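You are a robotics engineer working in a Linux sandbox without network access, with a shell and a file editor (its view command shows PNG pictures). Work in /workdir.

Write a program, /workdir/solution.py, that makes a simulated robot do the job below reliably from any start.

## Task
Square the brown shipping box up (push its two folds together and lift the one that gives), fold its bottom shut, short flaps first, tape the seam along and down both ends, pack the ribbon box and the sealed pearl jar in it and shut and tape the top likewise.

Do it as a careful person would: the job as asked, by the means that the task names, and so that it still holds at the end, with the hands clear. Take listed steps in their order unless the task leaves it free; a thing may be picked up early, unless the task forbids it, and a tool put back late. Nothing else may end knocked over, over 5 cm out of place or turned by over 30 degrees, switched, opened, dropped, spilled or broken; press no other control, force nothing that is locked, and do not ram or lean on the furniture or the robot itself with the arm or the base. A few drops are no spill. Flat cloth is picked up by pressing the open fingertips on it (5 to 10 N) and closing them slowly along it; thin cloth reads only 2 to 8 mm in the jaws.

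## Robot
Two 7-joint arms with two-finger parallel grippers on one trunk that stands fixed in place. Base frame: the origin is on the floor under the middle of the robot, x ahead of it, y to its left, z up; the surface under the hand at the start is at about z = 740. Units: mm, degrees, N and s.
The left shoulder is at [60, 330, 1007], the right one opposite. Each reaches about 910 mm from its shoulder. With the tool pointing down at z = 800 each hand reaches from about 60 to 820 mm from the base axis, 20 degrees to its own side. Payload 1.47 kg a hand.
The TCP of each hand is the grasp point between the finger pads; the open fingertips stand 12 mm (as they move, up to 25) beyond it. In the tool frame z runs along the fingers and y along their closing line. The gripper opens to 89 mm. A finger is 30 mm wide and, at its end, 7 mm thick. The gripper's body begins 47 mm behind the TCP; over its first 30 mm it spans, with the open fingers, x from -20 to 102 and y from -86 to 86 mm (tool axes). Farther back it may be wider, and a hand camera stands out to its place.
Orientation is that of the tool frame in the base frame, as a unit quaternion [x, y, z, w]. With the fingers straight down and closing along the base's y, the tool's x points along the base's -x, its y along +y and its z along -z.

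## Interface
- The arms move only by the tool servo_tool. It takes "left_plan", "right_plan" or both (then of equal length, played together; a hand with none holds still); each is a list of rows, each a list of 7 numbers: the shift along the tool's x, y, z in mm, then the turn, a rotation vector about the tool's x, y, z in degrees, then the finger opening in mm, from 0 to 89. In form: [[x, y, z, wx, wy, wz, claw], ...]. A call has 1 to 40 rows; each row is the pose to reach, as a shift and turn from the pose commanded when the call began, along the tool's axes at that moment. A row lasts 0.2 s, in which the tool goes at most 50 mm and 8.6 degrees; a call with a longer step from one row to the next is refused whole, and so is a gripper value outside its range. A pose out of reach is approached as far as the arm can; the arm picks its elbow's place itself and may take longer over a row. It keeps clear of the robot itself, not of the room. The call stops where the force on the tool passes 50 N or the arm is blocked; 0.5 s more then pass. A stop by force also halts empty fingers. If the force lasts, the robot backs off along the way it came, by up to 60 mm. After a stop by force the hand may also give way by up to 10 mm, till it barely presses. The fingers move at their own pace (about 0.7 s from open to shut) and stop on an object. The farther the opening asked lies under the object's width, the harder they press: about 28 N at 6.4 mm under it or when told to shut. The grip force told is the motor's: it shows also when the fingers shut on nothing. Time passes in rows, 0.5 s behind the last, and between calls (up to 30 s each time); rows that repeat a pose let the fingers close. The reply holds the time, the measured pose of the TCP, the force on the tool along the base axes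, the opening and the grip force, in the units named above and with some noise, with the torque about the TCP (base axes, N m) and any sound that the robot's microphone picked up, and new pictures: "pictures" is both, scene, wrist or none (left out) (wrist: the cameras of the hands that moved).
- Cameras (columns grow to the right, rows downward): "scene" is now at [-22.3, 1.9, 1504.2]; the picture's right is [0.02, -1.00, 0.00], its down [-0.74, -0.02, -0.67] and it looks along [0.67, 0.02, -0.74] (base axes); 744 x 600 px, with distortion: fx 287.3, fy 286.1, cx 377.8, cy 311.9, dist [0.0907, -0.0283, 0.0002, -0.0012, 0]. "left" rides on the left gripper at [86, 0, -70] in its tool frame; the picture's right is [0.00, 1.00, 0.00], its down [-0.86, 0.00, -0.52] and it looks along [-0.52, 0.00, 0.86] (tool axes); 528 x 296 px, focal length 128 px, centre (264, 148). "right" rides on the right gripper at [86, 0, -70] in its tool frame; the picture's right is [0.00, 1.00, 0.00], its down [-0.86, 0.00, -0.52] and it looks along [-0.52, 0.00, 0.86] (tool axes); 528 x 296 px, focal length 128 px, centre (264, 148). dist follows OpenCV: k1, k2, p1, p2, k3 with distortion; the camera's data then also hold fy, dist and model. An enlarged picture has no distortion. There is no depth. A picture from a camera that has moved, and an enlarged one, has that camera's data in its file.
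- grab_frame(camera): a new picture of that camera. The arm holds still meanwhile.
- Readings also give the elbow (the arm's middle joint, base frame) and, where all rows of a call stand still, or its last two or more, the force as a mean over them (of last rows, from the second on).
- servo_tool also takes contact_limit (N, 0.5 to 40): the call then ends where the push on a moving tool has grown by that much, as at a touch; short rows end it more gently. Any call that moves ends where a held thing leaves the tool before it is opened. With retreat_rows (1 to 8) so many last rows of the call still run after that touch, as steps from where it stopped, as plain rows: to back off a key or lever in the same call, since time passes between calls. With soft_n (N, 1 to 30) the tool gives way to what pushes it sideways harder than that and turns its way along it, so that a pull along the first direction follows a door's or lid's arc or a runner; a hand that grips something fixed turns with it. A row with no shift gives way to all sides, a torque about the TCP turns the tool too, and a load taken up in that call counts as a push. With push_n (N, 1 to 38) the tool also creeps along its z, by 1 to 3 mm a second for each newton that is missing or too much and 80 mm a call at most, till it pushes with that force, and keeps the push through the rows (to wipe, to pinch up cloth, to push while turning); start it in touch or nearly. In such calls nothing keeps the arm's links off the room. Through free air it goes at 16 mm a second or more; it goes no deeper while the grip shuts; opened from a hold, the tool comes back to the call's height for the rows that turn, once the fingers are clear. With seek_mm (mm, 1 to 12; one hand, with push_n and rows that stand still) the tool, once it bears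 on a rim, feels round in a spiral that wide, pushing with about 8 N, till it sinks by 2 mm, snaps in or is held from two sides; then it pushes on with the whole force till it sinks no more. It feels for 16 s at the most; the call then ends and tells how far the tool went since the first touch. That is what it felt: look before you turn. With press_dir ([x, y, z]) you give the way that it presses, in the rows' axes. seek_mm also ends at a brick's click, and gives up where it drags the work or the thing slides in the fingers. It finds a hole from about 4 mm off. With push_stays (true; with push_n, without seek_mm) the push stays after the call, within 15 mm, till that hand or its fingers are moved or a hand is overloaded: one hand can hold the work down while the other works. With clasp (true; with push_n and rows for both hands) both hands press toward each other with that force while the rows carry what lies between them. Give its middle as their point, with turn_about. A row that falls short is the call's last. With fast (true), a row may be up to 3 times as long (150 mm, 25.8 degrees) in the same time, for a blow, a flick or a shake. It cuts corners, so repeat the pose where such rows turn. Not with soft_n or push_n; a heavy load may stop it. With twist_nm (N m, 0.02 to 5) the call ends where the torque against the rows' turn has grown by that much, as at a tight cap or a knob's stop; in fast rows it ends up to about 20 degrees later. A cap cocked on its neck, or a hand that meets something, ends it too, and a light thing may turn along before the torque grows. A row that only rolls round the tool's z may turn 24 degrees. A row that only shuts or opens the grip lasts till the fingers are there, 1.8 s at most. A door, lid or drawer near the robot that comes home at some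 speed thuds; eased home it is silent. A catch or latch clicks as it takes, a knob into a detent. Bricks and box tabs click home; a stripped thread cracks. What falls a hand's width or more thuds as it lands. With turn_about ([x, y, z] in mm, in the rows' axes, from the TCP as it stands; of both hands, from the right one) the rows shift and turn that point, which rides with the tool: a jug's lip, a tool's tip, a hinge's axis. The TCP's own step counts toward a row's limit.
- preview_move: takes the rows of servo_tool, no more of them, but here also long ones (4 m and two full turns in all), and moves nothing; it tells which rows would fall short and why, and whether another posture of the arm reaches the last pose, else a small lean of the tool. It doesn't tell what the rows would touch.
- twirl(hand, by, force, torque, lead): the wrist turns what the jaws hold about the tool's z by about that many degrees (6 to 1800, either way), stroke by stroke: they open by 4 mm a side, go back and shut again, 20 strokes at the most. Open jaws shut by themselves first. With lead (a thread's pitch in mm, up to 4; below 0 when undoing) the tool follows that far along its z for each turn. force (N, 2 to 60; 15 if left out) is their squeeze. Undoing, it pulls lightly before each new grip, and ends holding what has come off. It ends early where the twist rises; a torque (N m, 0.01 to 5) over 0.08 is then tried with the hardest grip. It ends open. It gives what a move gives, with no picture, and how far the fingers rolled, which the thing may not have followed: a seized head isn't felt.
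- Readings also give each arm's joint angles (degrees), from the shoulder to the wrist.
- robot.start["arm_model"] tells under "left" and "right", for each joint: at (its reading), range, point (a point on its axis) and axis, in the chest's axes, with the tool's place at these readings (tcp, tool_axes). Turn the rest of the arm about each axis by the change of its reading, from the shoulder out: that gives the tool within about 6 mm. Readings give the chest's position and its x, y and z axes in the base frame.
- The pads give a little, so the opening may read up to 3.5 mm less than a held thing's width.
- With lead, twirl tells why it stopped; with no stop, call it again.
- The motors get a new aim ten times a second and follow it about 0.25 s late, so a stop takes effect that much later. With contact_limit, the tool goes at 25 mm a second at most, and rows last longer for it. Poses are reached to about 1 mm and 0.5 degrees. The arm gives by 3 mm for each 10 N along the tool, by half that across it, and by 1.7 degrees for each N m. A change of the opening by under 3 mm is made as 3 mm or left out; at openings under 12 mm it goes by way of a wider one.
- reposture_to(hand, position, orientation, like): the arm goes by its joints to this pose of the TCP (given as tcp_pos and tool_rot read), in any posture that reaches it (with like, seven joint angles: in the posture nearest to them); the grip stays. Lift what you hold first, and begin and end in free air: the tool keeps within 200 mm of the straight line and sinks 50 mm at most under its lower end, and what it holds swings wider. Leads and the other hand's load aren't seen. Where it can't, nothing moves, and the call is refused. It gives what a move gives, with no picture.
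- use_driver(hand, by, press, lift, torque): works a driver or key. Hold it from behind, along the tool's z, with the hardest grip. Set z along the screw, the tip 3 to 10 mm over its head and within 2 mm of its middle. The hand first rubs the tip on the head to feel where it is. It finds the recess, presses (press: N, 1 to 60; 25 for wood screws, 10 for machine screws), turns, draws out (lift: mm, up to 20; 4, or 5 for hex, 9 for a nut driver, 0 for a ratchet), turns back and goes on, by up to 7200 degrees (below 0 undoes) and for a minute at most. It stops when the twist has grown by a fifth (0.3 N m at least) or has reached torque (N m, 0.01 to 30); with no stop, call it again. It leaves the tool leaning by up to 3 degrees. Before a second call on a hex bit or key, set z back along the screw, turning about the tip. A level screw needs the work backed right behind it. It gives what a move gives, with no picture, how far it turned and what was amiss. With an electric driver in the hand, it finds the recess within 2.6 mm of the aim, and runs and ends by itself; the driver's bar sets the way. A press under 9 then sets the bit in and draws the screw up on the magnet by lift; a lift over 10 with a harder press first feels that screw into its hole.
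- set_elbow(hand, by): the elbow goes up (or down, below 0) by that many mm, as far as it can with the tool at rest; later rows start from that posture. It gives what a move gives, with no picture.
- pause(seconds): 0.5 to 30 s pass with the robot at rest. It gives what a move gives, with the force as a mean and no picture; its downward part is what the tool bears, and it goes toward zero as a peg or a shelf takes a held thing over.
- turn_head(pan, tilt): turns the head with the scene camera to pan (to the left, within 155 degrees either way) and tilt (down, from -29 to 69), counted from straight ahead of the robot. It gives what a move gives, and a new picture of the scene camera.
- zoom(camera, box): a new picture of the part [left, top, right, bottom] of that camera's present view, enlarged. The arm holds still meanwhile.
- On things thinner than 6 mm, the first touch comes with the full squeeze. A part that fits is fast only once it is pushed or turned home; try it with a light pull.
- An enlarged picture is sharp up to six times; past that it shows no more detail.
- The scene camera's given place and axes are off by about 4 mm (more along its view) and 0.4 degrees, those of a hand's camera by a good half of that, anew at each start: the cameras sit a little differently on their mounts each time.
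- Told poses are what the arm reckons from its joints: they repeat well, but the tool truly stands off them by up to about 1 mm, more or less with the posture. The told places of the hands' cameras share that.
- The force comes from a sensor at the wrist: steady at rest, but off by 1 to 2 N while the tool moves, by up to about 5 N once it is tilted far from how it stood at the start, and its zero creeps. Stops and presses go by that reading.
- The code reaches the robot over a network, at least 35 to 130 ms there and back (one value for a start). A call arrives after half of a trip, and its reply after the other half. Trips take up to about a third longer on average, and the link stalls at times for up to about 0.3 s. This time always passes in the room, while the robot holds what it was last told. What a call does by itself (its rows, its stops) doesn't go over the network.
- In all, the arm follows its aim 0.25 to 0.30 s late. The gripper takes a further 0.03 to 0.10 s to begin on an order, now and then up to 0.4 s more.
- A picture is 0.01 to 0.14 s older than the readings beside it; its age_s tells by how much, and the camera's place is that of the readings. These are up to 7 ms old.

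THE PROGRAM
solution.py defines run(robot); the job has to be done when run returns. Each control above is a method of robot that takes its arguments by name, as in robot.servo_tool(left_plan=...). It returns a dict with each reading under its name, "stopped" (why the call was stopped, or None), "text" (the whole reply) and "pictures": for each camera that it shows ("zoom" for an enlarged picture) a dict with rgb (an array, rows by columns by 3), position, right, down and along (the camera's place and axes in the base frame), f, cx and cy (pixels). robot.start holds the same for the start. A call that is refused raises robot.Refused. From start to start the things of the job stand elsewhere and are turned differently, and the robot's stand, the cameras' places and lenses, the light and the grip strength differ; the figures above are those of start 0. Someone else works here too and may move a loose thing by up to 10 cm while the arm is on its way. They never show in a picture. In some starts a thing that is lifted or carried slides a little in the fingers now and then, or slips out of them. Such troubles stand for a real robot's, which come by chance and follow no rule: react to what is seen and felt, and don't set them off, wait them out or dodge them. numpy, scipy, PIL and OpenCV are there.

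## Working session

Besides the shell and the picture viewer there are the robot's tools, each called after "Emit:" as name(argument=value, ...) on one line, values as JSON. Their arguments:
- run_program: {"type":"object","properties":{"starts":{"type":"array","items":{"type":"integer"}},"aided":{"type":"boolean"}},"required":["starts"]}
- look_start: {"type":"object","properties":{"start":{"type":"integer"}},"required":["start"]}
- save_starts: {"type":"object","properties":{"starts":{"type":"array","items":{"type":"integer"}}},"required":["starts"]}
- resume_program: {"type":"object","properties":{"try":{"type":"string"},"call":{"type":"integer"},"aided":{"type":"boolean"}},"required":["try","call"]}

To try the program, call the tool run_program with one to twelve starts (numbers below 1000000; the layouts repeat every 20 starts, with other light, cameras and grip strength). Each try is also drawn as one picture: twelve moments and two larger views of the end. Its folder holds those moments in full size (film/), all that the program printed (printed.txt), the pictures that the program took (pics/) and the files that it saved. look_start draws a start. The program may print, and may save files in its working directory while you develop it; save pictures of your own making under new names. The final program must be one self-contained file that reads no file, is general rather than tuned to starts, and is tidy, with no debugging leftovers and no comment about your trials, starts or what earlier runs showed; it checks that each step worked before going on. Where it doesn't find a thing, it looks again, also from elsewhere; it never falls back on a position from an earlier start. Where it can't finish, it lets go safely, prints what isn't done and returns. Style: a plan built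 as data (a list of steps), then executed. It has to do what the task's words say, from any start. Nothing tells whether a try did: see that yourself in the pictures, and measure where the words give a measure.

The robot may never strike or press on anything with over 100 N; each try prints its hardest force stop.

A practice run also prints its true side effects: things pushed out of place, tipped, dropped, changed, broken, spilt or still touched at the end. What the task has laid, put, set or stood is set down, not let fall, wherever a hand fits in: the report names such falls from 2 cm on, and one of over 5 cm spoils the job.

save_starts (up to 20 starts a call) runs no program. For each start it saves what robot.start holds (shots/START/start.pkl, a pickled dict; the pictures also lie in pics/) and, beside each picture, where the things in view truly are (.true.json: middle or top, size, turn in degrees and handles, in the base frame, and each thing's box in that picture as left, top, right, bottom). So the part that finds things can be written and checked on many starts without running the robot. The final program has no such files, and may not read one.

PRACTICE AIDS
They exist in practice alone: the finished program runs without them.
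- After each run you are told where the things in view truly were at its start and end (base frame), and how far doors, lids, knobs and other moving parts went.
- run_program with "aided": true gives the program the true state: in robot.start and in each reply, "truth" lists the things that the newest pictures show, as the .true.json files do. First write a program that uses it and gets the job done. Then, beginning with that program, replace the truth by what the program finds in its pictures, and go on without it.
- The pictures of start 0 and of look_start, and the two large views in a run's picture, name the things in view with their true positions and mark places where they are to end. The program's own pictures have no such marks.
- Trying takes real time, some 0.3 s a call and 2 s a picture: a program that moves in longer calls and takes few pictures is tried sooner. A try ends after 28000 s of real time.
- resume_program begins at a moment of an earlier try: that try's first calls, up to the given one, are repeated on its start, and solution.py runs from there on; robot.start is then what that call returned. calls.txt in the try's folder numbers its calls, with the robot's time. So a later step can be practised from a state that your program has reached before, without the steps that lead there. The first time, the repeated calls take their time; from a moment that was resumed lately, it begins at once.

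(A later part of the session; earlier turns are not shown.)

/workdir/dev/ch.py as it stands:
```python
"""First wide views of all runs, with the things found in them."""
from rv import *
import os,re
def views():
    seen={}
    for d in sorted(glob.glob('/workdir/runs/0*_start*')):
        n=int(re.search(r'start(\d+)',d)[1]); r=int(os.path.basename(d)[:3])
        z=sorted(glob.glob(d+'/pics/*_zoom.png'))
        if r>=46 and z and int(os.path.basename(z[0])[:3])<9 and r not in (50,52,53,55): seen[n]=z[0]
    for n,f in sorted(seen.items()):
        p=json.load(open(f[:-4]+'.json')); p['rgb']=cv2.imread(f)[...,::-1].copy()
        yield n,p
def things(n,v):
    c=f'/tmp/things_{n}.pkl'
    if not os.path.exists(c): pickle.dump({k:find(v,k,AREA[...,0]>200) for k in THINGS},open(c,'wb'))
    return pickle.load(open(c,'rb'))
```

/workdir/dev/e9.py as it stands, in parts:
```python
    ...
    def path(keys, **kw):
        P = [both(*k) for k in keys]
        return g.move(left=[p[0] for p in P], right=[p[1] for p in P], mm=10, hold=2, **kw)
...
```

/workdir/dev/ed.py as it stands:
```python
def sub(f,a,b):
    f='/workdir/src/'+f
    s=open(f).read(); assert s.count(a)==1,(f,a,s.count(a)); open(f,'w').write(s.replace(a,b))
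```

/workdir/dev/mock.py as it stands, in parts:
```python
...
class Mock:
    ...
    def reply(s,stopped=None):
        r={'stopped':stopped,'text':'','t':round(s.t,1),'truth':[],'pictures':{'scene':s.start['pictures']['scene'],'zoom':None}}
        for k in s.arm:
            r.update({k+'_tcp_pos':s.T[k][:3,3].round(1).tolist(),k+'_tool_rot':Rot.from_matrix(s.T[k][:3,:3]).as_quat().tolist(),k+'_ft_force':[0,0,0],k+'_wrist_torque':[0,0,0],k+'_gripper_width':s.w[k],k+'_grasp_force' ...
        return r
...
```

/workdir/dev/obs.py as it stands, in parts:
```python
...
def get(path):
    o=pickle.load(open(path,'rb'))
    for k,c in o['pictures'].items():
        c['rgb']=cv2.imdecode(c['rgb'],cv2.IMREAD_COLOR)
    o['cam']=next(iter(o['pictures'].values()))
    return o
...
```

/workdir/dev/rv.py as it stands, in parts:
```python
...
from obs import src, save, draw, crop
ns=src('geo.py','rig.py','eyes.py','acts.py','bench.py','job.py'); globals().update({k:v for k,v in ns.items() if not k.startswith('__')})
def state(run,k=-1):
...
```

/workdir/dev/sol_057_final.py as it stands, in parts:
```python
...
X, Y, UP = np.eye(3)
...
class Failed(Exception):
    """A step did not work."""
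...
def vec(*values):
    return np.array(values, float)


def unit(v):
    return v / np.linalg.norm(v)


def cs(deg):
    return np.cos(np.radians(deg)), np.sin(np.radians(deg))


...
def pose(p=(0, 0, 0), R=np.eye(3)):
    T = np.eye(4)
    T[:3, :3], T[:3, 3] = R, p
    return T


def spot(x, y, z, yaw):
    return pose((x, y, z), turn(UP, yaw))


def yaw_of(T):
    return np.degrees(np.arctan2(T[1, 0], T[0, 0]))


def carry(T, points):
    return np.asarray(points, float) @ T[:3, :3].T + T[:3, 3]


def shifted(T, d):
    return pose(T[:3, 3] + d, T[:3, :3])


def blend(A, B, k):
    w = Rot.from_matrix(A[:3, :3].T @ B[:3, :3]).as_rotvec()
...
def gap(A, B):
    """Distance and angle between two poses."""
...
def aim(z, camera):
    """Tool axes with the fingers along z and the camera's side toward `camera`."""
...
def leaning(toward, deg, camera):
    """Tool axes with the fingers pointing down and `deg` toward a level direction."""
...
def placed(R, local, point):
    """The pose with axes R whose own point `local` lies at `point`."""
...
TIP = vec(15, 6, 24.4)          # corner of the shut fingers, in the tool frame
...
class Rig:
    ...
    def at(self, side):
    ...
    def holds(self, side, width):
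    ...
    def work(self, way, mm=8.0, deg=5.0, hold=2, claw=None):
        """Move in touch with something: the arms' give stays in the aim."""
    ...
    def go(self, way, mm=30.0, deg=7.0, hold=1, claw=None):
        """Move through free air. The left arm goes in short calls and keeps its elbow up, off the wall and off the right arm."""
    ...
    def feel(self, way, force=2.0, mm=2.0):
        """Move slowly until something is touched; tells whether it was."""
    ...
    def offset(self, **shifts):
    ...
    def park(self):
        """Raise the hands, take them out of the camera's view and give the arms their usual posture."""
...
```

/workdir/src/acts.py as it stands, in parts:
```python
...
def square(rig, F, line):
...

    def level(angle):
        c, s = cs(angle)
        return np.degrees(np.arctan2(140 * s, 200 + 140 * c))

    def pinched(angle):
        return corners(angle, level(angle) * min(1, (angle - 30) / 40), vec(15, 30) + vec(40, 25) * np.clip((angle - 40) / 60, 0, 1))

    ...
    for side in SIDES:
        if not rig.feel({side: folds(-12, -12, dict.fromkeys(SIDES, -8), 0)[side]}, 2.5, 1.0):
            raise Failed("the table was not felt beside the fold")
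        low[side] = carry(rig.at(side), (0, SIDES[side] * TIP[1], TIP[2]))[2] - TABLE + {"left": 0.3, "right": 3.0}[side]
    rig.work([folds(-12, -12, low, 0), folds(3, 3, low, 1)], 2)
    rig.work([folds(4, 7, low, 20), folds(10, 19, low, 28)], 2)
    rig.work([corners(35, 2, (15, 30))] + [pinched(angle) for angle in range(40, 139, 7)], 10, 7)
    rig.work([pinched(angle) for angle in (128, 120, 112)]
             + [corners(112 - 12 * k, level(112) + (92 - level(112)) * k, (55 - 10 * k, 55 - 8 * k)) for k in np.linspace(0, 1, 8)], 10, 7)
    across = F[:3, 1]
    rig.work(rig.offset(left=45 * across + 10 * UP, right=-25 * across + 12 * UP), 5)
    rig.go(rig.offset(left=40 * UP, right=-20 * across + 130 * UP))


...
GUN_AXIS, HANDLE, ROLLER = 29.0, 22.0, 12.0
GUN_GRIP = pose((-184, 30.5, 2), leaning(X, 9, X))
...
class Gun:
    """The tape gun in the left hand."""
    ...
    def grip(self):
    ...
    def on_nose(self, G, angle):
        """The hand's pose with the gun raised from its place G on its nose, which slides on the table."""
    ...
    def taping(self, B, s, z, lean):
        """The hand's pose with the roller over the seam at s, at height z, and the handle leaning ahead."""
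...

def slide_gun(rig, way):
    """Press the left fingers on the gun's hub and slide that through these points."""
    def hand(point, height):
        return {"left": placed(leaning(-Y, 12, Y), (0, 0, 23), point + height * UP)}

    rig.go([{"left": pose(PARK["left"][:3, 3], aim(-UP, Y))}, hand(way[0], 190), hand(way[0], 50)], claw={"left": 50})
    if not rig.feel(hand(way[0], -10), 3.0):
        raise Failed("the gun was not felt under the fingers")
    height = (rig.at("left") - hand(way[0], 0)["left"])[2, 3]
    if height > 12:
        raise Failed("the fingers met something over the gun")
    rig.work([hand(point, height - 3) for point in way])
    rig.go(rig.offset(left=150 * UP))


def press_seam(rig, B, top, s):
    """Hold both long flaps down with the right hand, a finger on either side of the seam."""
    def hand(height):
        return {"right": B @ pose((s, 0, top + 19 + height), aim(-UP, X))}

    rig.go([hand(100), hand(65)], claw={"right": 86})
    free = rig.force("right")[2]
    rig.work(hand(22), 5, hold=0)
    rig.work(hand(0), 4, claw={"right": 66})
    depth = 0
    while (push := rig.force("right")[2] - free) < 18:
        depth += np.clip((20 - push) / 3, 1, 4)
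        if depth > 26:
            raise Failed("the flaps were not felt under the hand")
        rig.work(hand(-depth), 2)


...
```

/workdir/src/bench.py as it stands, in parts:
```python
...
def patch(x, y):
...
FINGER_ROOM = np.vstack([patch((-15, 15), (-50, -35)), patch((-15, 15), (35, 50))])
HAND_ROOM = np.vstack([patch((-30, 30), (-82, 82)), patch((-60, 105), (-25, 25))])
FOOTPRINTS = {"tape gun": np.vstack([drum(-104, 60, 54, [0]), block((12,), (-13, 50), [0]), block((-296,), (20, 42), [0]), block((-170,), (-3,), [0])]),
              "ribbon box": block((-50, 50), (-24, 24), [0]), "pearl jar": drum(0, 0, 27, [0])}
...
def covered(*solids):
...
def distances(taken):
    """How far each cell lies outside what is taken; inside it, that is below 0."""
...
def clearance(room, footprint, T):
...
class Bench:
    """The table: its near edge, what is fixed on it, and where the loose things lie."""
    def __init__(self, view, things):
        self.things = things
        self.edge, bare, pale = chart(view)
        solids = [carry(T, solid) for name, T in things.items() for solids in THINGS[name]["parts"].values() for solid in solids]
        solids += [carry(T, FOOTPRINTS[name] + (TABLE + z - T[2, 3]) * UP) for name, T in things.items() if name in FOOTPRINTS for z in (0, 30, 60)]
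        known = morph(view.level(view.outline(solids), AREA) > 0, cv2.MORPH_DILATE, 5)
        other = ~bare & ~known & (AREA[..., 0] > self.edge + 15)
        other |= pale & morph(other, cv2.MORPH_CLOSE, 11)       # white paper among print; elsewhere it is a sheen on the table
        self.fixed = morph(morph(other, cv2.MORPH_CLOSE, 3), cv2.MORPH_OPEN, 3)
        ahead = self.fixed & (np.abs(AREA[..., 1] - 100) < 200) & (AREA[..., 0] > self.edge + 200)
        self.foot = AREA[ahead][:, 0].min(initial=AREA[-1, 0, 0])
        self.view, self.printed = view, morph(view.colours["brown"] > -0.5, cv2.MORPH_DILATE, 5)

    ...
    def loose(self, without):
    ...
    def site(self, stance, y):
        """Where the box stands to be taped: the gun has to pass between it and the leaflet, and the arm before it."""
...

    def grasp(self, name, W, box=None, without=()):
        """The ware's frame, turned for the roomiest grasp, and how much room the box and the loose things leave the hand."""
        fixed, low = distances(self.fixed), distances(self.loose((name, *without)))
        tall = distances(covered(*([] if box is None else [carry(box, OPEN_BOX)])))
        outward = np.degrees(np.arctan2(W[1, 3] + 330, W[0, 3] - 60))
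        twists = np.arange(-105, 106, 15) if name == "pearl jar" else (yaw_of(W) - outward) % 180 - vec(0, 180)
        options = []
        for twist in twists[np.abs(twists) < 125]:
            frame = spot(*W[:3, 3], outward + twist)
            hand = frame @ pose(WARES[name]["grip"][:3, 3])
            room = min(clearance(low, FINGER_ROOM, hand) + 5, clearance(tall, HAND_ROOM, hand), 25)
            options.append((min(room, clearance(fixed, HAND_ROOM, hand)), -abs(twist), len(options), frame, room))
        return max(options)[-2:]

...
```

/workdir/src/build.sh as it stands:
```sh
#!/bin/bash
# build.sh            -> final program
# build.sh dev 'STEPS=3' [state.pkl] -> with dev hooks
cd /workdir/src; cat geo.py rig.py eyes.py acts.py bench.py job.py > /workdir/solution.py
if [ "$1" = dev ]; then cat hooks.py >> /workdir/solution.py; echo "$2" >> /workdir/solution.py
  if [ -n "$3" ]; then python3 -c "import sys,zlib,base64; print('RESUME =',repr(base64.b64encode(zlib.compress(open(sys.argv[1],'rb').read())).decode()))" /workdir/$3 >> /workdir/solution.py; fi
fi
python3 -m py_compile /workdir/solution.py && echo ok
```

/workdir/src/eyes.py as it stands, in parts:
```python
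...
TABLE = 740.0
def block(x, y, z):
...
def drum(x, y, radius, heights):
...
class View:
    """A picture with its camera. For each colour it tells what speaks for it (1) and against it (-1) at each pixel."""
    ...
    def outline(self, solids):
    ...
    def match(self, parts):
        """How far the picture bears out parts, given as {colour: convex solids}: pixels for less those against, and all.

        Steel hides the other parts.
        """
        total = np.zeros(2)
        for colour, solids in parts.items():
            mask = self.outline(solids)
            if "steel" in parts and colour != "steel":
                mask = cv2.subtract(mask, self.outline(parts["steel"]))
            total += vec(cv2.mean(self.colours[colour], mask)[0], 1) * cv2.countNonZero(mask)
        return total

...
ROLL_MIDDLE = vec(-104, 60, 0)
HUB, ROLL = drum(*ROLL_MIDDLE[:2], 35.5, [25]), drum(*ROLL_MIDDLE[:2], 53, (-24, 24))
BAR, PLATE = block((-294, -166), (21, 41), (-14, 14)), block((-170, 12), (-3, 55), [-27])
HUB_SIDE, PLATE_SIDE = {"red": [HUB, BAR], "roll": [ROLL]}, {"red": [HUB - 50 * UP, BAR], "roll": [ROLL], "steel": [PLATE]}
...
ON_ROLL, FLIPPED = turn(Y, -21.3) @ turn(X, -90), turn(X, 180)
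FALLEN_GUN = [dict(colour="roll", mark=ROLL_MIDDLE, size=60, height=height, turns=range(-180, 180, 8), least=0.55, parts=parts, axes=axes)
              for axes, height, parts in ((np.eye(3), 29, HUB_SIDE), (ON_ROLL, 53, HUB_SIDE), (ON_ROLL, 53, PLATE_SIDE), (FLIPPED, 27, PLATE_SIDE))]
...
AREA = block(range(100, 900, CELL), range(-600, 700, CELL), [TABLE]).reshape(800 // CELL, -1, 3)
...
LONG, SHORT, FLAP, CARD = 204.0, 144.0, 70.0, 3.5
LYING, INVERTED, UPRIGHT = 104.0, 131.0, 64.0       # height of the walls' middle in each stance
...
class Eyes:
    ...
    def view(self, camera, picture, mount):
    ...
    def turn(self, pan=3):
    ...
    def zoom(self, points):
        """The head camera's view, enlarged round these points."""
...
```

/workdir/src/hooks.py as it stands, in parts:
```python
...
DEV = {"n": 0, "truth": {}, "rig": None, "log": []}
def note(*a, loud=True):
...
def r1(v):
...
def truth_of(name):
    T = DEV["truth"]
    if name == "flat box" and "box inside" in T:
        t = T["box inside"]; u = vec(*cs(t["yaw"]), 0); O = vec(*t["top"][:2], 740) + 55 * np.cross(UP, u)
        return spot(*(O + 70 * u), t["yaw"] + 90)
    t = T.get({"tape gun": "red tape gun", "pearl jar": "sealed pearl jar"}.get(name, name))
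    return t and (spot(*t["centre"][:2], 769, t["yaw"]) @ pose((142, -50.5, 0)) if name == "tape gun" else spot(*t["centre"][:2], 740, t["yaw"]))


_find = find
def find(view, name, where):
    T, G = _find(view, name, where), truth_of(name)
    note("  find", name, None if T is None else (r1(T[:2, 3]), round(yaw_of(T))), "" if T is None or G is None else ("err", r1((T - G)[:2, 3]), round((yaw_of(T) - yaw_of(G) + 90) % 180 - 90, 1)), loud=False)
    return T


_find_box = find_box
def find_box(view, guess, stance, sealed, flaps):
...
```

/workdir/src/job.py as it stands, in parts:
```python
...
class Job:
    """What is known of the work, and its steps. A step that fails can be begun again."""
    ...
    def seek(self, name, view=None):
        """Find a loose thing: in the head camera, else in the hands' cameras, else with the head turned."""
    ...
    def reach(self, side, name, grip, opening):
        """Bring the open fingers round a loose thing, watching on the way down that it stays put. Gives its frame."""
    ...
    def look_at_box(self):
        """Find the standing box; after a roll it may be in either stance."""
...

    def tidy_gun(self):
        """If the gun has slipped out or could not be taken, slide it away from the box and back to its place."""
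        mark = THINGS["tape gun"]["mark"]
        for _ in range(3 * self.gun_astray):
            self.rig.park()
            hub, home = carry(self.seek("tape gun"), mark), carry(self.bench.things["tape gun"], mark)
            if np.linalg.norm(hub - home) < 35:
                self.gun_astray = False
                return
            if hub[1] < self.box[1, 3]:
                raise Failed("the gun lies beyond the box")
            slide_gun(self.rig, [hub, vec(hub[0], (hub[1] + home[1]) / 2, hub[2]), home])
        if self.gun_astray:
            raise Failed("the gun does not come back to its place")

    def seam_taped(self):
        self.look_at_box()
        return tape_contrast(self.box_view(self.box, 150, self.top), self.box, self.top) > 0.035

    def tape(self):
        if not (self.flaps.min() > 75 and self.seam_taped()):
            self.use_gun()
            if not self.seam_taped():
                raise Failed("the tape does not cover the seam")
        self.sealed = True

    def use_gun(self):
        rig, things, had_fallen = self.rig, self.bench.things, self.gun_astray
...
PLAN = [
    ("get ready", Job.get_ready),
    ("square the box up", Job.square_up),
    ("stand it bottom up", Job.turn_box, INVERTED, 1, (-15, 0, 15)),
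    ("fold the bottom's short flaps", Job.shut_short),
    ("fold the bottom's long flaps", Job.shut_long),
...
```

View /workdir/pics/m1.png

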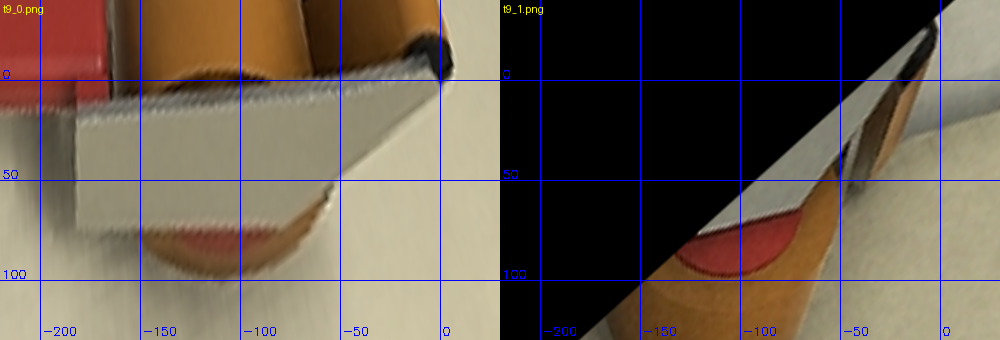

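```bash
cd /workdir && python3 - <<'E'
import sys; sys.path.insert(0,'dev')
from ed import sub
sub('eyes.py','''BAR, PLATE = block((-294, -166), (21, 41), (-14, 14)), block((-170, 12), (-3, 55), [-27])''',
'''BAR = block((-294, -166), (21, 41), (-14, 14))
PLATE = vec((3, -8, -29), (3, 0, -29), (-78, 73, -29), (-182, 75, -29), (-182, 18, -29))''')
sub('eyes.py','''            total += vec(cv2.mean(self.colours[colour], mask)[0], 1) * cv2.countNonZero(mask)''',
'''            total += vec(cv2.mean(self.colours[colour], mask)[0], colour != "steel") * cv2.countNonZero(mask)''')
sub('eyes.py','Steel hides the other parts.','Steel looks too much like the table to count, but it hides the other parts.')
sub('eyes.py','least=0.55, parts=parts','least=0.5, parts=parts')
s=open('src/acts.py').read()
a=s.index('def slide_gun'); b=s.index('def press_seam')
s=s[:a]+s[b:]
s+='''

# ---------------------------------------------------------------- fetching a fallen gun back
# It lies on its plate, stands on its roll or lies flipped. The yard is a free place on the table for righting it.

GUN_MIDDLE = vec(-150, 45, 0)


def level(v):
    return v * (1, 1, 0)


def fallen_grip(G):
    """The hand's pose over the roll of a standing gun, or round the handle of one that lies."""
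    point = carry(G, ROLL_MIDDLE - 2 * UP) + 49 * UP if abs(G[2, 2]) < 0.5 else carry(G, (-210, 31, 0)) + 2 * UP
    return pose(point, aim(-UP, vec(*cs((yaw_of(G) + 70) % 180 - 70), 0)))


def push_gun(rig, G, yard, camera):
    """Press the shut fingers on the gun's roll and slide it to the yard."""
    shift = level(yard[:3, 3] - carry(G, GUN_MIDDLE))
    hand = placed(leaning(-unit(shift), 20, camera), (0, 0, TIP[2]), carry(G, ROLL_MIDDLE) + (53 - 26 * abs(G[2, 2])) * UP)
    rig.go([{"left": shifted(hand, height * UP)} for height in (200, 60)], claw={"left": 0})
    if not rig.feel({"left": shifted(hand, -10 * UP)}, 3.0) or gap(rig.at("left"), hand)[0] > 14:
        raise Failed("the gun was not felt under the fingers")
    rig.work(rig.offset(left=-2 * UP), hold=0)
    rig.work(rig.offset(left=shift))
    rig.go(rig.offset(left=100 * UP))


def lead_gun(rig, way, width):
    """Take hold of the gun with the hand at the first of these poses, lead it through the others and let go."""
    rig.go([{"left": shifted(way[0], height * UP)} for height in (200, 70)], claw={"left": width + 32})
    if rig.feel({"left": way[0]}, 4.0, 5.0):
        raise Failed("the fingers met something at the gun")
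    try:
        rig.grip("left", width - 5)
        if not rig.holds("left", width):
            raise Failed("the gun is not between the fingers")
        rig.work([{"left": T} for T in way[1:]], 12, 6)
    finally:
        rig.grip("left", width + 32)
    rig.go({"left": rig.aimed["left"] @ pose((0, 0, -70))}, 15)


def swing_gun(rig, G, yard, goal):
    """Slide the lying gun to the yard, turn it there as far as the wrist can and, if that is enough, slide it on to the goal."""
    hand, wanted = fallen_grip(G), (yaw_of(goal) - yaw_of(G) + 180) % 360 - 180
    angle = np.clip(wanted, -100 - yaw_of(hand), 140 - yaw_of(hand))
    middle = spot(*carry(G, GUN_MIDDLE)[:2], TABLE, 0)
    way = [hand] + [yard @ spot(0, 0, 0, a) @ np.linalg.inv(middle) @ hand for a in np.linspace(0, angle, 2 + int(abs(angle) / 15))]
    lead_gun(rig, way + [shifted(way[-1], level(carry(goal, GUN_MIDDLE) - yard[:3, 3]) * (angle == wanted))], HANDLE)


def tip_gun(rig, G, yard):
    """Slide the standing gun to the yard and lean it over, so that it settles on its plate."""
    foot = spot(*carry(G, ROLL_MIDDLE - GUN_AXIS * UP)[:2], TABLE, yaw_of(G))
    goal = yard @ spot(0, 0, 0, yaw_of(G)) @ pose((45, 60, 0))
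    lead_gun(rig, [fallen_grip(G)] + [goal @ pose(R=turn(X, a)) @ np.linalg.inv(foot) @ fallen_grip(G) for a in range(0, 41, 10)], 54)


def flip_gun(rig, G):
    """Hang the flipped gun by the end of its handle, swing its nose through and lay it down the other way."""
    def hand(along, height, lean):
        return spot(*carry(G, (-270, 31, 0))[:2], TABLE, yaw_of(G)) @ pose((along, 0, height), leaning(X, lean, -X))

    down = [hand(282 * s - 25 * c, 282 * c + 31 * s, -30 * c) for c, s in map(cs, range(10, 91, 10))]
    lead_gun(rig, [hand(0, 29, 0), hand(20, 260, 30), hand(20, 305, 30), hand(20, 305, -30), *down], HANDLE)
'''
s=s.replace('''    def level(angle):
        c, s = cs(angle)
        return np.degrees(np.arctan2(140 * s, 200 + 140 * c))''','''    def even(angle):
        c, s = cs(angle)
        return np.degrees(np.arctan2(140 * s, 200 + 140 * c))''').replace('level(angle) * min','even(angle) * min').replace('level(112) + (92 - level(112))','even(112) + (92 - even(112))')
open('src/acts.py','w').write(s)
sub('bench.py','''HAND_ROOM = np.vstack([patch((-30, 30), (-82, 82)), patch((-60, 105), (-25, 25))])
''','''CAMERA_ROOM = patch((-60, 105), (-25, 25))
HAND_ROOM = np.vstack([patch((-30, 30), (-82, 82)), CAMERA_ROOM])
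YARD = np.vstack([drum(0, 0, 165, [0]), HAND_ROOM + 135 * X])
''')
sub('bench.py','''        ahead = self.fixed &''','''        beyond = (AREA[..., 0] < 540) & (AREA[..., 1] > 480)    # the left wall runs on where the picture ends
        self.fixed[beyond] = (beyond & (self.fixed[np.abs(AREA[:, 0, 0] - 620) < 120].mean(0) > 0.5))[beyond]
        ahead = self.fixed &''')
sub('bench.py','''    def grasp(self, name''','''    def yard(self, box):
        """The roomiest place left of the standing box, and the room all round."""
        room = distances(self.fixed | self.loose(("tape gun",)) | covered(carry(box, patch((-108, 108), (-78, 78)))))
        places = [pose(point) for point in block(max(420, self.edge + 160) + vec(0, 20, 40), np.arange(box[1, 3] + 160, 560, 10), [TABLE])]
        return max(places, key=lambda T: min(clearance(room, YARD, T), 40)), room

    def grasp(self, name''')
s=open('src/job.py').read()
a=s.index('    def tidy_gun'); b=s.index('    def seam_taped')
s=s[:a]+'''    def tidy_gun(self):
        """If the gun has slipped out or could not be taken, lay it on its plate and slide it back to its place."""
        rig, (yard, room) = self.rig, self.bench.yard(self.box)
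        goals = {1: self.bench.things["tape gun"], 0: yard, -1: yard @ placed(turn(UP, 180) @ FLIPPED, vec(-135, 31, 0), 27 * UP)}
        for _ in range(8 * self.gun_astray):
            rig.park()
            G = self.seek("fallen gun", self.eyes.zoom(block((200, 800), (self.box[1, 3], 700), [TABLE])))
            facing, hand, middle = round(G[2, 2]), fallen_grip(G), carry(G, GUN_MIDDLE)
            there = np.all(np.less(gap(G, goals[facing]), (30, 10)))
            if there and facing > 0:
                self.gun_astray = False
                return
            if middle[1] < self.box[1, 3]:
                raise Failed("the gun lies beyond the box")
            if there:
                flip_gun(rig, G)
            elif (clearance(room, HAND_ROOM, hand) < 5 or hand[0, 3] < 280) and np.linalg.norm(middle - yard[:3, 3]) > 70:
                camera = max(range(-90, 121, 30), key=lambda a: min(clearance(room, CAMERA_ROOM, spot(*carry(G, ROLL_MIDDLE), a)), 10) - abs(a) / 50)
                push_gun(rig, G, yard, vec(*cs(camera), 0))
            elif facing:
                swing_gun(rig, G, yard, goals[facing])
            else:
                tip_gun(rig, G, yard)
        if self.gun_astray:
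            raise Failed("the gun does not come back to its place")

'''+s[b:]
open('src/job.py','w').write(s)
sub('hooks.py','''    t = T.get({"tape gun": "red tape gun",''','''    t = T.get({"tape gun": "red tape gun", "fallen gun": "red tape gun",''')
sub('hooks.py','''    T, G = _find(view, name, where), truth_of(name)
''','''    T, G = _find(view, name, where), truth_of(name)
    if name == "fallen gun":
        t = DEV["truth"].get("red tape gun")
        note("  fallen", None if T is None else (r1(carry(T, (-142, 50.5, 0))), round(yaw_of(T)), round(T[2, 2])), "true", t and (t["centre"], t["yaw"]))
        return T
''')
E
cat > dev/t10.py <<'E'
import ch,os
from rv import *
out={}
for n,p in ch.views():
    if n%20 in out: continue
    v=View(p); T=ch.things(n,v)
    if any(t is None for t in T.values()): continue
    b=Bench(v,T); wall=AREA[0,b.fixed[40]&(AREA[0,:,1]>450),1].min(initial=999)
    b.things={'tape gun':T['tape gun']}
    r=[]
    for y in (60,140):
        for st in (INVERTED,UPRIGHT):
            Yd,room=b.yard(b.site(st,y)); r.append((int(Yd[0,3]),int(Yd[1,3]),int(clearance(room,YARD,Yd))))
    out[n%20]=1; print(n%20,'edge',b.edge,'foot',b.foot,'wall',wall,'gun',np.round(T['tape gun'][:2,3]),round(yaw_of(T['tape gun'])),r[0],r[2],r[3])
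E
dev/py dev/t8.py; dev/py dev/t10.py
```

```text
[[(447, 0.05), (436, 0.05)], [(2690, 0.32), (2696, 0.32)], [(5114, 0.84), (5113, 0.84)], [(1059, 0.22), (1061, 0.22)]] 1.5239195823669434
[347. 316. 788.] -8 0.0
[[(71, 0.04), (81, 0.04)], [(704, 0.54), (702, 0.53)], [(633, 0.57), (636, 0.58)], [(-41, -0.06), (-38, -0.05)]] 0.8060140609741211
[353. 316. 788.] -9 0.0
[[(2639, 0.62), (2639, 0.62)], [(2629, 0.59), (2617, 0.6)], [(1642, 0.68), (1638, 0.68)], [(3246, 0.93), (3250, 0.93)]] 1.5425279140472412
[359. 592. 767.] -5 -1.0
1 edge 230.0 foot 590.0 wall 999.0 gun [643. 380.] -14 (420, 470, 46) (420, 470, 46) (420, 470, 46)
2 edge 280.0 foot 725.0 wall 680.0 gun [647. 245.] -27 (440, 350, 45) (440, 430, 45) (440, 430, 45)
3 edge 275.0 foot 690.0 wall 680.0 gun [620. 330.] -16 (435, 350, 45) (435, 430, 45) (435, 430, 45)
4 edge 330.0 foot 805.0 wall 999.0 gun [682. 381.] -11 (490, 350, 45) (490, 430, 45) (490, 430, 45)
5 edge 275.0 foot 695.0 wall 999.0 gun [643. 344.] -10 (435, 350, 45) (435, 430, 45) (435, 430, 45)
6 edge 220.0 foot 680.0 wall 580.0 gun [653. 247.] -16 (420, 350, 45) (420, 400, 15) (420, 400, 15)
7 edge 230.0 foot 695.0 wall 999.0 gun [610. 373.] -16 (420, 460, 41) (420, 460, 41) (420, 460, 41)
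8 edge 325.0 foot 790.0 wall 999.0 gun [667. 377.] -10 (485, 350, 45) (485, 430, 45) (485, 430, 45)
9 edge 285.0 foot 710.0 wall 675.0 gun [683. 313.] -5 (445, 350, 45) (445, 430, 45) (445, 430, 45)
10 edge 275.0 foot 665.0 wall 999.0 gun [632. 441.] -4 (435, 370, 48) (435, 430, 45) (435, 430, 45)
11 edge 230.0 foot 675.0 wall 999.0 gun [586. 347.] -13 (420, 480, 43) (420, 480, 43) (420, 480, 43)
12 edge 225.0 foot 675.0 wall 575.0 gun [633. 228.] -1 (420, 350, 45) (420, 400, 10) (420, 400, 10)
13 edge 275.0 foot 650.0 wall 999.0 gun [704. 396.] -9 (435, 400, 45) (435, 430, 45) (435, 430, 45)
14 edge 185.0 foot 640.0 wall 680.0 gun [563. 302.] -27 (420, 350, 40) (420, 430, 45) (420, 430, 45)
15 edge 190.0 foot 610.0 wall 645.0 gun [544. 290.] -4 (420, 350, 45) (420, 430, 45) (420, 430, 45)
16 edge 230.0 foot 585.0 wall 999.0 gun [697. 400.] -9 (420, 480, 48) (420, 480, 48) (420, 480, 48)
17 edge 195.0 foot 665.0 wall 635.0 gun [564. 253.] -14 (420, 350, 45) (420, 430, 40) (420, 430, 40)
18 edge 190.0 foot 630.0 wall 999.0 gun [615. 447.] 0 (420, 430, 42) (420, 430, 42) (420, 430, 42)
19 edge 275.0 foot 710.0 wall 999.0 gun [667. 380.] -2 (435, 350, 45) (435, 430, 45) (435, 430, 45)
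0 edge 275.0 foot 720.0 wall 685.0 gun [659. 402.] 2 (435, 350, 45) (435, 430, 45) (435, 430, 45)
```

```bash
cd /workdir && python3 - <<'E'
import sys; sys.path.insert(0,'dev')
from ed import sub
sub('job.py','''            G = self.seek("fallen gun", self.eyes.zoom(block((200, 800), (self.box[1, 3], 700), [TABLE])))
''','''            view = self.eyes.zoom(block((200, 800), (self.box[1, 3], 700), [TABLE]))
            view.colours["roll"][view.outline([carry(self.box, block((-108, 108), (-60, 60), (0, self.top)))]) > 0] = 0     # not the tape on the box
            G = self.seek("fallen gun", view)
''')
E
cat > src/x5.py <<'E'
def drop_test(job):
    rig = job.rig
    rng = np.random.default_rng(int(rig.reply["t"] * 1000))
    job.tidy_gun(); job.look_at_box(); B, top = job.box, job.top
    job.gun_astray = True
    G = job.reach("left", "tape gun", lambda G: G @ GUN_GRIP, 54)
    gun = Gun(rig, job.eyes)
    rig.work([{"left": gun.on_nose(G, angle)} for angle in range(6, 61, 6)], 12)
    a = shifted(gun.on_nose(G, 60), 90 * UP)
    b = shifted(gun.taping(B, -LONG / 2 + rng.uniform(0, 140), top + rng.uniform(-55, 40), rng.choice([5, 5, 52])), 190 * B[:3, 1])
    k = rng.choice([0, 0.3, 0.6, 1, 1])
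    rig.go([{"left": a}, {"left": blend(a, b, k)}], 25, 7)
    rig.grip("left", 45); rig.grip("left", 60)
    note("dropped at", k)
    rig.park()
for _n in ("push_gun", "swing_gun", "tip_gun", "flip_gun"):
    def _w(*a, _f=globals()[_n], _n=_n):
        note("  >>", _n); _f(*a)
    globals()[_n] = _w
PLAN[3:] = [("drop", drop_test), ("tidy", Job.tidy_gun)] * 4
TRIES = 3
E
src/build.sh dev "$(cat src/x5.py)"
```

```text
ok
```

Emit:
run_program(starts=[15,12,16,4], aided=true)

```text
start 15: the program ran to its end; ended at 1695 s after 730 calls; force stops 0; side effects: none; picture: runs/061_start15/film.png
truly, at the start (base frame, mm): ribbon box middle [486.0, -239.0, 764.0], turned 160.0 degrees; brown shipping box inside top [333.0, 106.0, 813.0], turned -63.0 degrees; sealed pearl jar middle [391.0, -340.0, 771.0], turned -67.0 degrees; brown shipping box left top flap middle [451.0, 199.0, 748.0], turned to 0.0 degrees (shut 90.0, open 0.0); brown shipping box front top flap middle [468.0, 174.0, 742.0], turned to 0.0 degrees (shut 90.0, open 0.0); brown shipping box left wall middle [368.0, 157.0, 748.0], turned to 2.0 degrees (shut 90.0, open 0.0); brown shipping box back top flap middle [531.0, 49.0, 751.0], turned to 0.0 degrees (shut 90.0, open 0.0); brown shipping box back wall middle [444.0, 5.0, 751.0], turned to 178.0 degrees (shut 90.0, open 0.0); brown shipping box left bottom flap middle [286.0, 116.0, 748.0], turned to 0.0 degrees (shut 90.0, open 0.0); brown shipping box front bottom flap middle [296.0, 87.0, 742.0], turned to 0.0 degrees (shut 90.0, open 0.0); brown shipping box back bottom flap middle [358.0, -38.0, 751.0], turned to 0.0 degrees (shut 90.0, open 0.0); red tape gun middle [401.0, 340.0, 769.0], turned -3.0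 degrees; leaflet middle [707.0, -49.0, 873.0], turned -92.0 degrees; yarn peg middle [395.0, -515.0, 789.0], turned 90.0 degrees; yarn peg middle [445.0, -515.0, 789.0], turned 90.0 degrees; yarn peg middle [345.0, -515.0, 789.0], turned 90.0 degrees
truly, at the end (base frame, mm): brown shipping box middle [419.0, 130.0, 871.0], turned -170.0 degrees; ribbon box middle [486.0, -239.0, 764.0], turned 160.0 degrees; brown shipping box inside top [431.0, 60.0, 926.0], turned -170.0 degrees; sealed pearl jar middle [391.0, -340.0, 771.0], turned -67.0 degrees; brown shipping box front bottom flap middle [419.0, 130.0, 968.0], turned to 0.9 degrees (shut 90.0, open 0.0); brown shipping box back bottom flap middle [424.0, -13.0, 968.0], turned to 0.0 degrees (shut 90.0, open 0.0); yarn peg middle [395.0, -515.0, 789.0], turned 90.0 degrees; yarn peg middle [345.0, -515.0, 789.0], turned 90.0 degrees; yarn peg middle [445.0, -515.0, 789.0], turned 90.0 degrees; brown shipping box left bottom flap middle [521.0, 76.0, 964.0], turned to 0.0 degrees (shut 90.0, open 0.0); brown shipping box right bottom flap middle [321.0, 41.0, 964.0], turned to 0.1 degrees (shut 90.0, open 0.0); yarn peg middle [495.0, -515.0, 789.0], turned 90.0 degrees; red tape gun middle [293.0, 228.0, 769.0], turned -14.0 degrees; brown shipping box back wall middle [424.0, -13.0, 871.0], turned to 98.2 degrees (shut 90.0, open 0.0); swift spindle middle [365.0, -567.0, 790.0], turned 90.0 degrees; bearing ring middle [425.0, -567.0, 768.0], turned 90.0 degrees
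truly, parts that move: brown shipping box left top flap turns from 90 (shut) to 0 (open) degrees: 0 at the start, 0 to 0 on the way, 0 at the end; brown shipping box front top flap turns from 90 (shut) to 0 (open) degrees: 0 at the start, -0.3 to 0.1 on the way, -0.3 at the end; brown shipping box left wall turns from 90 (shut) to 0 (open) degrees: 2 at the start, 2 to 135 on the way, 81.8 at the end; brown shipping box back top flap turns from 90 (shut) to 0 (open) degrees: 0 at the start, 0 to 0.8 on the way, 0.8 at the end; brown shipping box back wall turns from 90 (shut) to 0 (open) degrees: 178 at the start, 45 to 178 on the way, 98.2 at the end; brown shipping box left bottom flap turns from 90 (shut) to 0 (open) degrees: 0 at the start, 0 to 0 on the way, 0 at the end; brown shipping box front bottom flap turns from 90 (shut) to 0 (open) degrees: 0 at the start, 0 to 0.9 on the way, 0.9 at the end; brown shipping box back bottom flap turns from 90 (shut) to 0 (open) degrees: 0 at the start, 0 to 0 on the way, 0 at the end
tidy: the gun does not come back to its place
tidy: the gun does not come back to its place
tidy: the gun does not come back to its place
tidy: the gun does not come back to its place
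tidy: the gun does not come back to its place
Not done: tidy

start 12: the program ran to its end; ended at 797 s after 344 calls; force stops 0; side effects: none; picture: runs/061_start12/film.png
truly, at the start (base frame, mm): ribbon box middle [578.0, -273.0, 764.0], turned 82.0 degrees; brown shipping box inside top [365.0, 108.0, 813.0], turned -103.0 degrees; sealed pearl jar middle [357.0, -218.0, 771.0], turned -153.0 degrees; brown shipping box left bottom flap middle [335.0, 146.0, 748.0], turned to 0.0 degrees (shut 90.0, open 0.0); brown shipping box left wall middle [425.0, 126.0, 748.0], turned to 2.0 degrees (shut 90.0, open 0.0); brown shipping box front bottom flap middle [324.0, 117.0, 742.0], turned to 0.0 degrees (shut 90.0, open 0.0); brown shipping box back top flap middle [482.0, -61.0, 751.0], turned to 0.0 degrees (shut 90.0, open 0.0); brown shipping box back wall middle [388.0, -40.0, 751.0], turned to 178.0 degrees (shut 90.0, open 0.0); brown shipping box left top flap middle [515.0, 105.0, 748.0], turned to 0.0 degrees (shut 90.0, open 0.0); brown shipping box back bottom flap middle [294.0, -19.0, 751.0], turned to 0.0 degrees (shut 90.0, open 0.0); brown shipping box front top flap middle [512.0, 75.0, 742.0], turned to 0.0 degrees (shut 90.0, open 0.0); red tape gun middle [498.0, 286.0, 769.0], turned 0.0 degrees; yarn peg middle [395.0, -565.0, 789.0], turned 90.0 degrees; yarn peg middle [445.0, -565.0, 789.0], turned 90.0 degrees; yarn peg middle [495.0, -565.0, 789.0], turned 90.0 degrees
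truly, at the end (base frame, mm): brown shipping box middle [442.0, 118.0, 871.0], turned -174.0 degrees; ribbon box middle [645.0, -396.0, 764.0], turned 79.0 degrees; brown shipping box inside top [450.0, 47.0, 926.0], turned -174.0 degrees; sealed pearl jar middle [357.0, -219.0, 771.0], turned -154.0 degrees; brown shipping box front bottom flap middle [442.0, 118.0, 968.0], turned to 0.0 degrees (shut 90.0, open 0.0); brown shipping box back bottom flap middle [446.0, -26.0, 968.0], turned to 0.0 degrees (shut 90.0, open 0.0); brown shipping box right bottom flap middle [343.0, 35.0, 964.0], turned to 0.0 degrees (shut 90.0, open 0.0); brown shipping box back wall middle [446.0, -26.0, 871.0], turned to 95.2 degrees (shut 90.0, open 0.0); yarn peg middle [395.0, -565.0, 789.0], turned 90.0 degrees; yarn peg middle [445.0, -565.0, 789.0], turned 90.0 degrees; brown shipping box left bottom flap middle [545.0, 57.0, 964.0], turned to 0.0 degrees (shut 90.0, open 0.0); red tape gun middle [268.0, 214.0, 769.0], turned -16.0 degrees; yarn peg middle [495.0, -565.0, 789.0], turned 90.0 degrees; yarn peg middle [545.0, -565.0, 789.0], turned 90.0 degrees; brown shipping box right wall middle [343.0, 35.0, 871.0], turned to 84.8 degrees (shut 90.0, open 0.0)
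truly, parts that move: brown shipping box left bottom flap turns from 90 (shut) to 0 (open) degrees: 0 at the start, 0 to 0 on the way, 0 at the end; brown shipping box left wall turns from 90 (shut) to 0 (open) degrees: 2 at the start, 2 to 135 on the way, 84.8 at the end; brown shipping box front bottom flap turns from 90 (shut) to 0 (open) degrees: 0 at the start, 0 to 0 on the way, 0 at the end; brown shipping box back top flap turns from 90 (shut) to 0 (open) degrees: 0 at the start, 0 to 0.2 on the way, 0.2 at the end; brown shipping box back wall turns from 90 (shut) to 0 (open) degrees: 178 at the start, 45 to 178 on the way, 95.2 at the end; brown shipping box left top flap turns from 90 (shut) to 0 (open) degrees: 0 at the start, 0 to 0 on the way, 0 at the end; brown shipping box back bottom flap turns from 90 (shut) to 0 (open) degrees: 0 at the start, 0 to 0 on the way, 0 at the end; brown shipping box front top flap turns from 90 (shut) to 0 (open) degrees: 0 at the start, 0 to 0.4 on the way, 0.4 at the end
tidy: the gun does not come back to its place
tidy: the gun does not come back to its place
tidy: the gun does not come back to its place
Not done: tidy; drop; tidy; drop; tidy; drop; tidy

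start 16: the program ran to its end; ended at 580 s after 304 calls; force stops 0; side effects: tape gun on the floor; picture: runs/061_start16/film.png
truly, at the start (base frame, mm): ribbon box middle [496.0, -120.0, 764.0], turned 36.0 degrees; brown shipping box inside top [309.0, 185.0, 813.0], turned -62.0 degrees; sealed pearl jar middle [639.0, -178.0, 771.0], turned -32.0 degrees; brown shipping box left wall middle [343.0, 237.0, 748.0], turned to 2.0 degrees (shut 90.0, open 0.0); brown shipping box left top flap middle [425.0, 280.0, 748.0], turned to 0.0 degrees (shut 90.0, open 0.0); brown shipping box front top flap middle [442.0, 255.0, 742.0], turned to 0.0 degrees (shut 90.0, open 0.0); brown shipping box back bottom flap middle [337.0, 41.0, 751.0], turned to 0.0 degrees (shut 90.0, open 0.0); brown shipping box left bottom flap middle [261.0, 194.0, 748.0], turned to 0.0 degrees (shut 90.0, open 0.0); brown shipping box back wall middle [422.0, 86.0, 751.0], turned to 178.0 degrees (shut 90.0, open 0.0); brown shipping box front bottom flap middle [272.0, 165.0, 742.0], turned to 0.0 degrees (shut 90.0, open 0.0); brown shipping box back top flap middle [508.0, 131.0, 751.0], turned to 0.0 degrees (shut 90.0, open 0.0); yarn peg middle [445.0, -415.0, 789.0], turned 90.0 degrees; yarn peg middle [495.0, -415.0, 789.0], turned 90.0 degrees; yarn peg middle [395.0, -415.0, 789.0], turned 90.0 degrees; yarn peg middle [545.0, -415.0, 789.0], turned 90.0 degrees; leaflet middle [693.0, 132.0, 873.0], turned -86.0 degrees
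truly, at the end (base frame, mm): brown shipping box middle [401.0, 191.0, 871.0], turned 174.0 degrees; ribbon box middle [496.0, -120.0, 764.0], turned 36.0 degrees; brown shipping box inside top [394.0, 120.0, 926.0], turned 174.0 degrees; sealed pearl jar middle [639.0, -178.0, 771.0], turned -32.0 degrees; brown shipping box front bottom flap middle [401.0, 191.0, 968.0], turned to 0.0 degrees (shut 90.0, open 0.0); brown shipping box right bottom flap middle [291.0, 130.0, 964.0], turned to 0.5 degrees (shut 90.0, open 0.0); yarn peg middle [395.0, -415.0, 789.0], turned 90.0 degrees; brown shipping box left bottom flap middle [494.0, 110.0, 964.0], turned to 0.0 degrees (shut 90.0, open 0.0); yarn peg middle [445.0, -415.0, 789.0], turned 90.0 degrees; yarn peg middle [495.0, -415.0, 789.0], turned 90.0 degrees; swift spindle middle [415.0, -467.0, 790.0], turned 90.0 degrees; brown shipping box right wall middle [291.0, 130.0, 871.0], turned to 88.9 degrees (shut 90.0, open 0.0); yarn peg middle [545.0, -415.0, 789.0], turned 90.0 degrees; brown shipping box back bottom flap middle [384.0, 49.0, 968.0], turned to 0.0 degrees (shut 90.0, open 0.0); bearing ring middle [475.0, -467.0, 768.0], turned 90.0 degrees; brown shipping box left wall middle [494.0, 110.0, 871.0], turned to 88.9 degrees (shut 90.0, open 0.0)
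truly, parts that move: brown shipping box left wall turns from 90 (shut) to 0 (open) degrees: 2 at the start, 2 to 135 on the way, 88.9 at the end; brown shipping box left top flap turns from 90 (shut) to 0 (open) degrees: 0 at the start, 0 to 0 on the way, 0 at the end; brown shipping box front top flap turns from 90 (shut) to 0 (open) degrees: 0 at the start, 0 to 0.4 on the way, 0.4 at the end; brown shipping box back bottom flap turns from 90 (shut) to 0 (open) degrees: 0 at the start, 0 to 0 on the way, 0 at the end; brown shipping box left bottom flap turns from 90 (shut) to 0 (open) degrees: 0 at the start, 0 to 0 on the way, 0 at the end; brown shipping box back wall turns from 90 (shut) to 0 (open) degrees: 178 at the start, 45 to 178 on the way, 91.1 at the end; brown shipping box front bottom flap turns from 90 (shut) to 0 (open) degrees: 0 at the start, 0 to 0 on the way, 0 at the end; brown shipping box back top flap turns from 90 (shut) to 0 (open) degrees: 0 at the start, 0 to 0 on the way, -0 at the end
tidy: the fallen gun is not to be seen
tidy: the fallen gun is not to be seen
tidy: the fallen gun is not to be seen
Not done: tidy

start 4: the program ran to its end; ended at 190 s after 113 calls; force stops 0; side effects: tape gun on the floor; picture: runs/061_start4/film.png
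truly, at the start (base frame, mm): ribbon box middle [634.0, -91.0, 764.0], turned 3.0 degrees; brown shipping box inside top [475.0, 205.0, 813.0], turned -90.0 degrees; sealed pearl jar middle [418.0, -177.0, 771.0], turned -137.0 degrees; upper foot middle [550.0, -565.0, 753.0], turned -2.0 degrees; swift spindle middle [515.0, -467.0, 790.0], turned 90.0 degrees; yarn peg middle [495.0, -415.0, 789.0], turned 90.0 degrees; bearing ring middle [575.0, -467.0, 768.0], turned 90.0 degrees; yarn peg middle [545.0, -415.0, 789.0], turned 90.0 degrees; lower foot middle [550.0, -755.0, 753.0], turned -90.0 degrees; yarn peg middle [595.0, -415.0, 789.0], turned 90.0 degrees; bearing ring middle [635.0, -467.0, 768.0], turned 90.0 degrees; peg block middle [570.0, -443.0, 752.0], turned -90.0 degrees; yarn peg middle [645.0, -415.0, 789.0], turned 90.0 degrees; brown shipping box left bottom flap middle [438.0, 235.0, 748.0], turned to 0.0 degrees (shut 90.0, open 0.0); brown shipping box front bottom flap middle [434.0, 205.0, 742.0], turned to 0.0 degrees (shut 90.0, open 0.0); brown shipping box left wall middle [530.0, 235.0, 748.0], turned to 2.0 degrees (shut 90.0, open 0.0)
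truly, at the end (base frame, mm): brown shipping box middle [441.0, 171.0, 871.0], turned -178.0 degrees; ribbon box middle [634.0, -91.0, 764.0], turned 3.0 degrees; brown shipping box inside top [444.0, 99.0, 926.0], turned -178.0 degrees; sealed pearl jar middle [418.0, -177.0, 771.0], turned -137.0 degrees; brown shipping box front bottom flap middle [441.0, 171.0, 968.0], turned to 0.0 degrees (shut 90.0, open 0.0); brown shipping box right bottom flap middle [341.0, 96.0, 964.0], turned to 0.1 degrees (shut 90.0, open 0.0); yarn peg middle [495.0, -415.0, 789.0], turned 90.0 degrees; brown shipping box left bottom flap middle [545.0, 103.0, 964.0], turned to 0.0 degrees (shut 90.0, open 0.0); yarn peg middle [545.0, -415.0, 789.0], turned 90.0 degrees; swift spindle middle [515.0, -467.0, 790.0], turned 90.0 degrees; brown shipping box back bottom flap middle [445.0, 27.0, 968.0], turned to 0.0 degrees (shut 90.0, open 0.0); brown shipping box right wall middle [341.0, 96.0, 871.0], turned to 89.2 degrees (shut 90.0, open 0.0); yarn peg middle [595.0, -415.0, 789.0], turned 90.0 degrees; brown shipping box front top flap middle [441.0, 171.0, 775.0], turned to 0.0 degrees (shut 90.0, open 0.0); brown shipping box left wall middle [545.0, 103.0, 871.0], turned to 89.2 degrees (shut 90.0, open 0.0); bearing ring middle [575.0, -467.0, 768.0], turned 90.0 degrees
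truly, parts that move: brown shipping box left bottom flap turns from 90 (shut) to 0 (open) degrees: 0 at the start, 0 to 0 on the way, 0 at the end; brown shipping box front bottom flap turns from 90 (shut) to 0 (open) degrees: 0 at the start, 0 to 0 on the way, 0 at the end; brown shipping box left wall turns from 90 (shut) to 0 (open) degrees: 2 at the start, 2 to 135 on the way, 89.2 at the end; brown shipping box left top flap turns from 90 (shut) to 0 (open) degrees: 0 at the start, 0 to 0 on the way, 0 at the end; brown shipping box back bottom flap turns from 90 (shut) to 0 (open) degrees: 0 at the start, 0 to 0 on the way, 0 at the end; brown shipping box front top flap turns from 90 (shut) to 0 (open) degrees: 0 at the start, 0 to 0 on the way, 0 at the end; brown shipping box right bottom flap turns from 90 (shut) to 0 (open) degrees: -0 at the start, -0 to 0.1 on the way, 0.1 at the end; brown shipping box back wall turns from 90 (shut) to 0 (open) degrees: 178 at the start, 45 to 178 on the way, 90.8 at the end
tidy: the fallen gun is not to be seen
tidy: the fallen gun is not to be seen
tidy: the fallen gun is not to be seen
Not done: tidy; drop; tidy; drop; tidy; drop; tidy
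```

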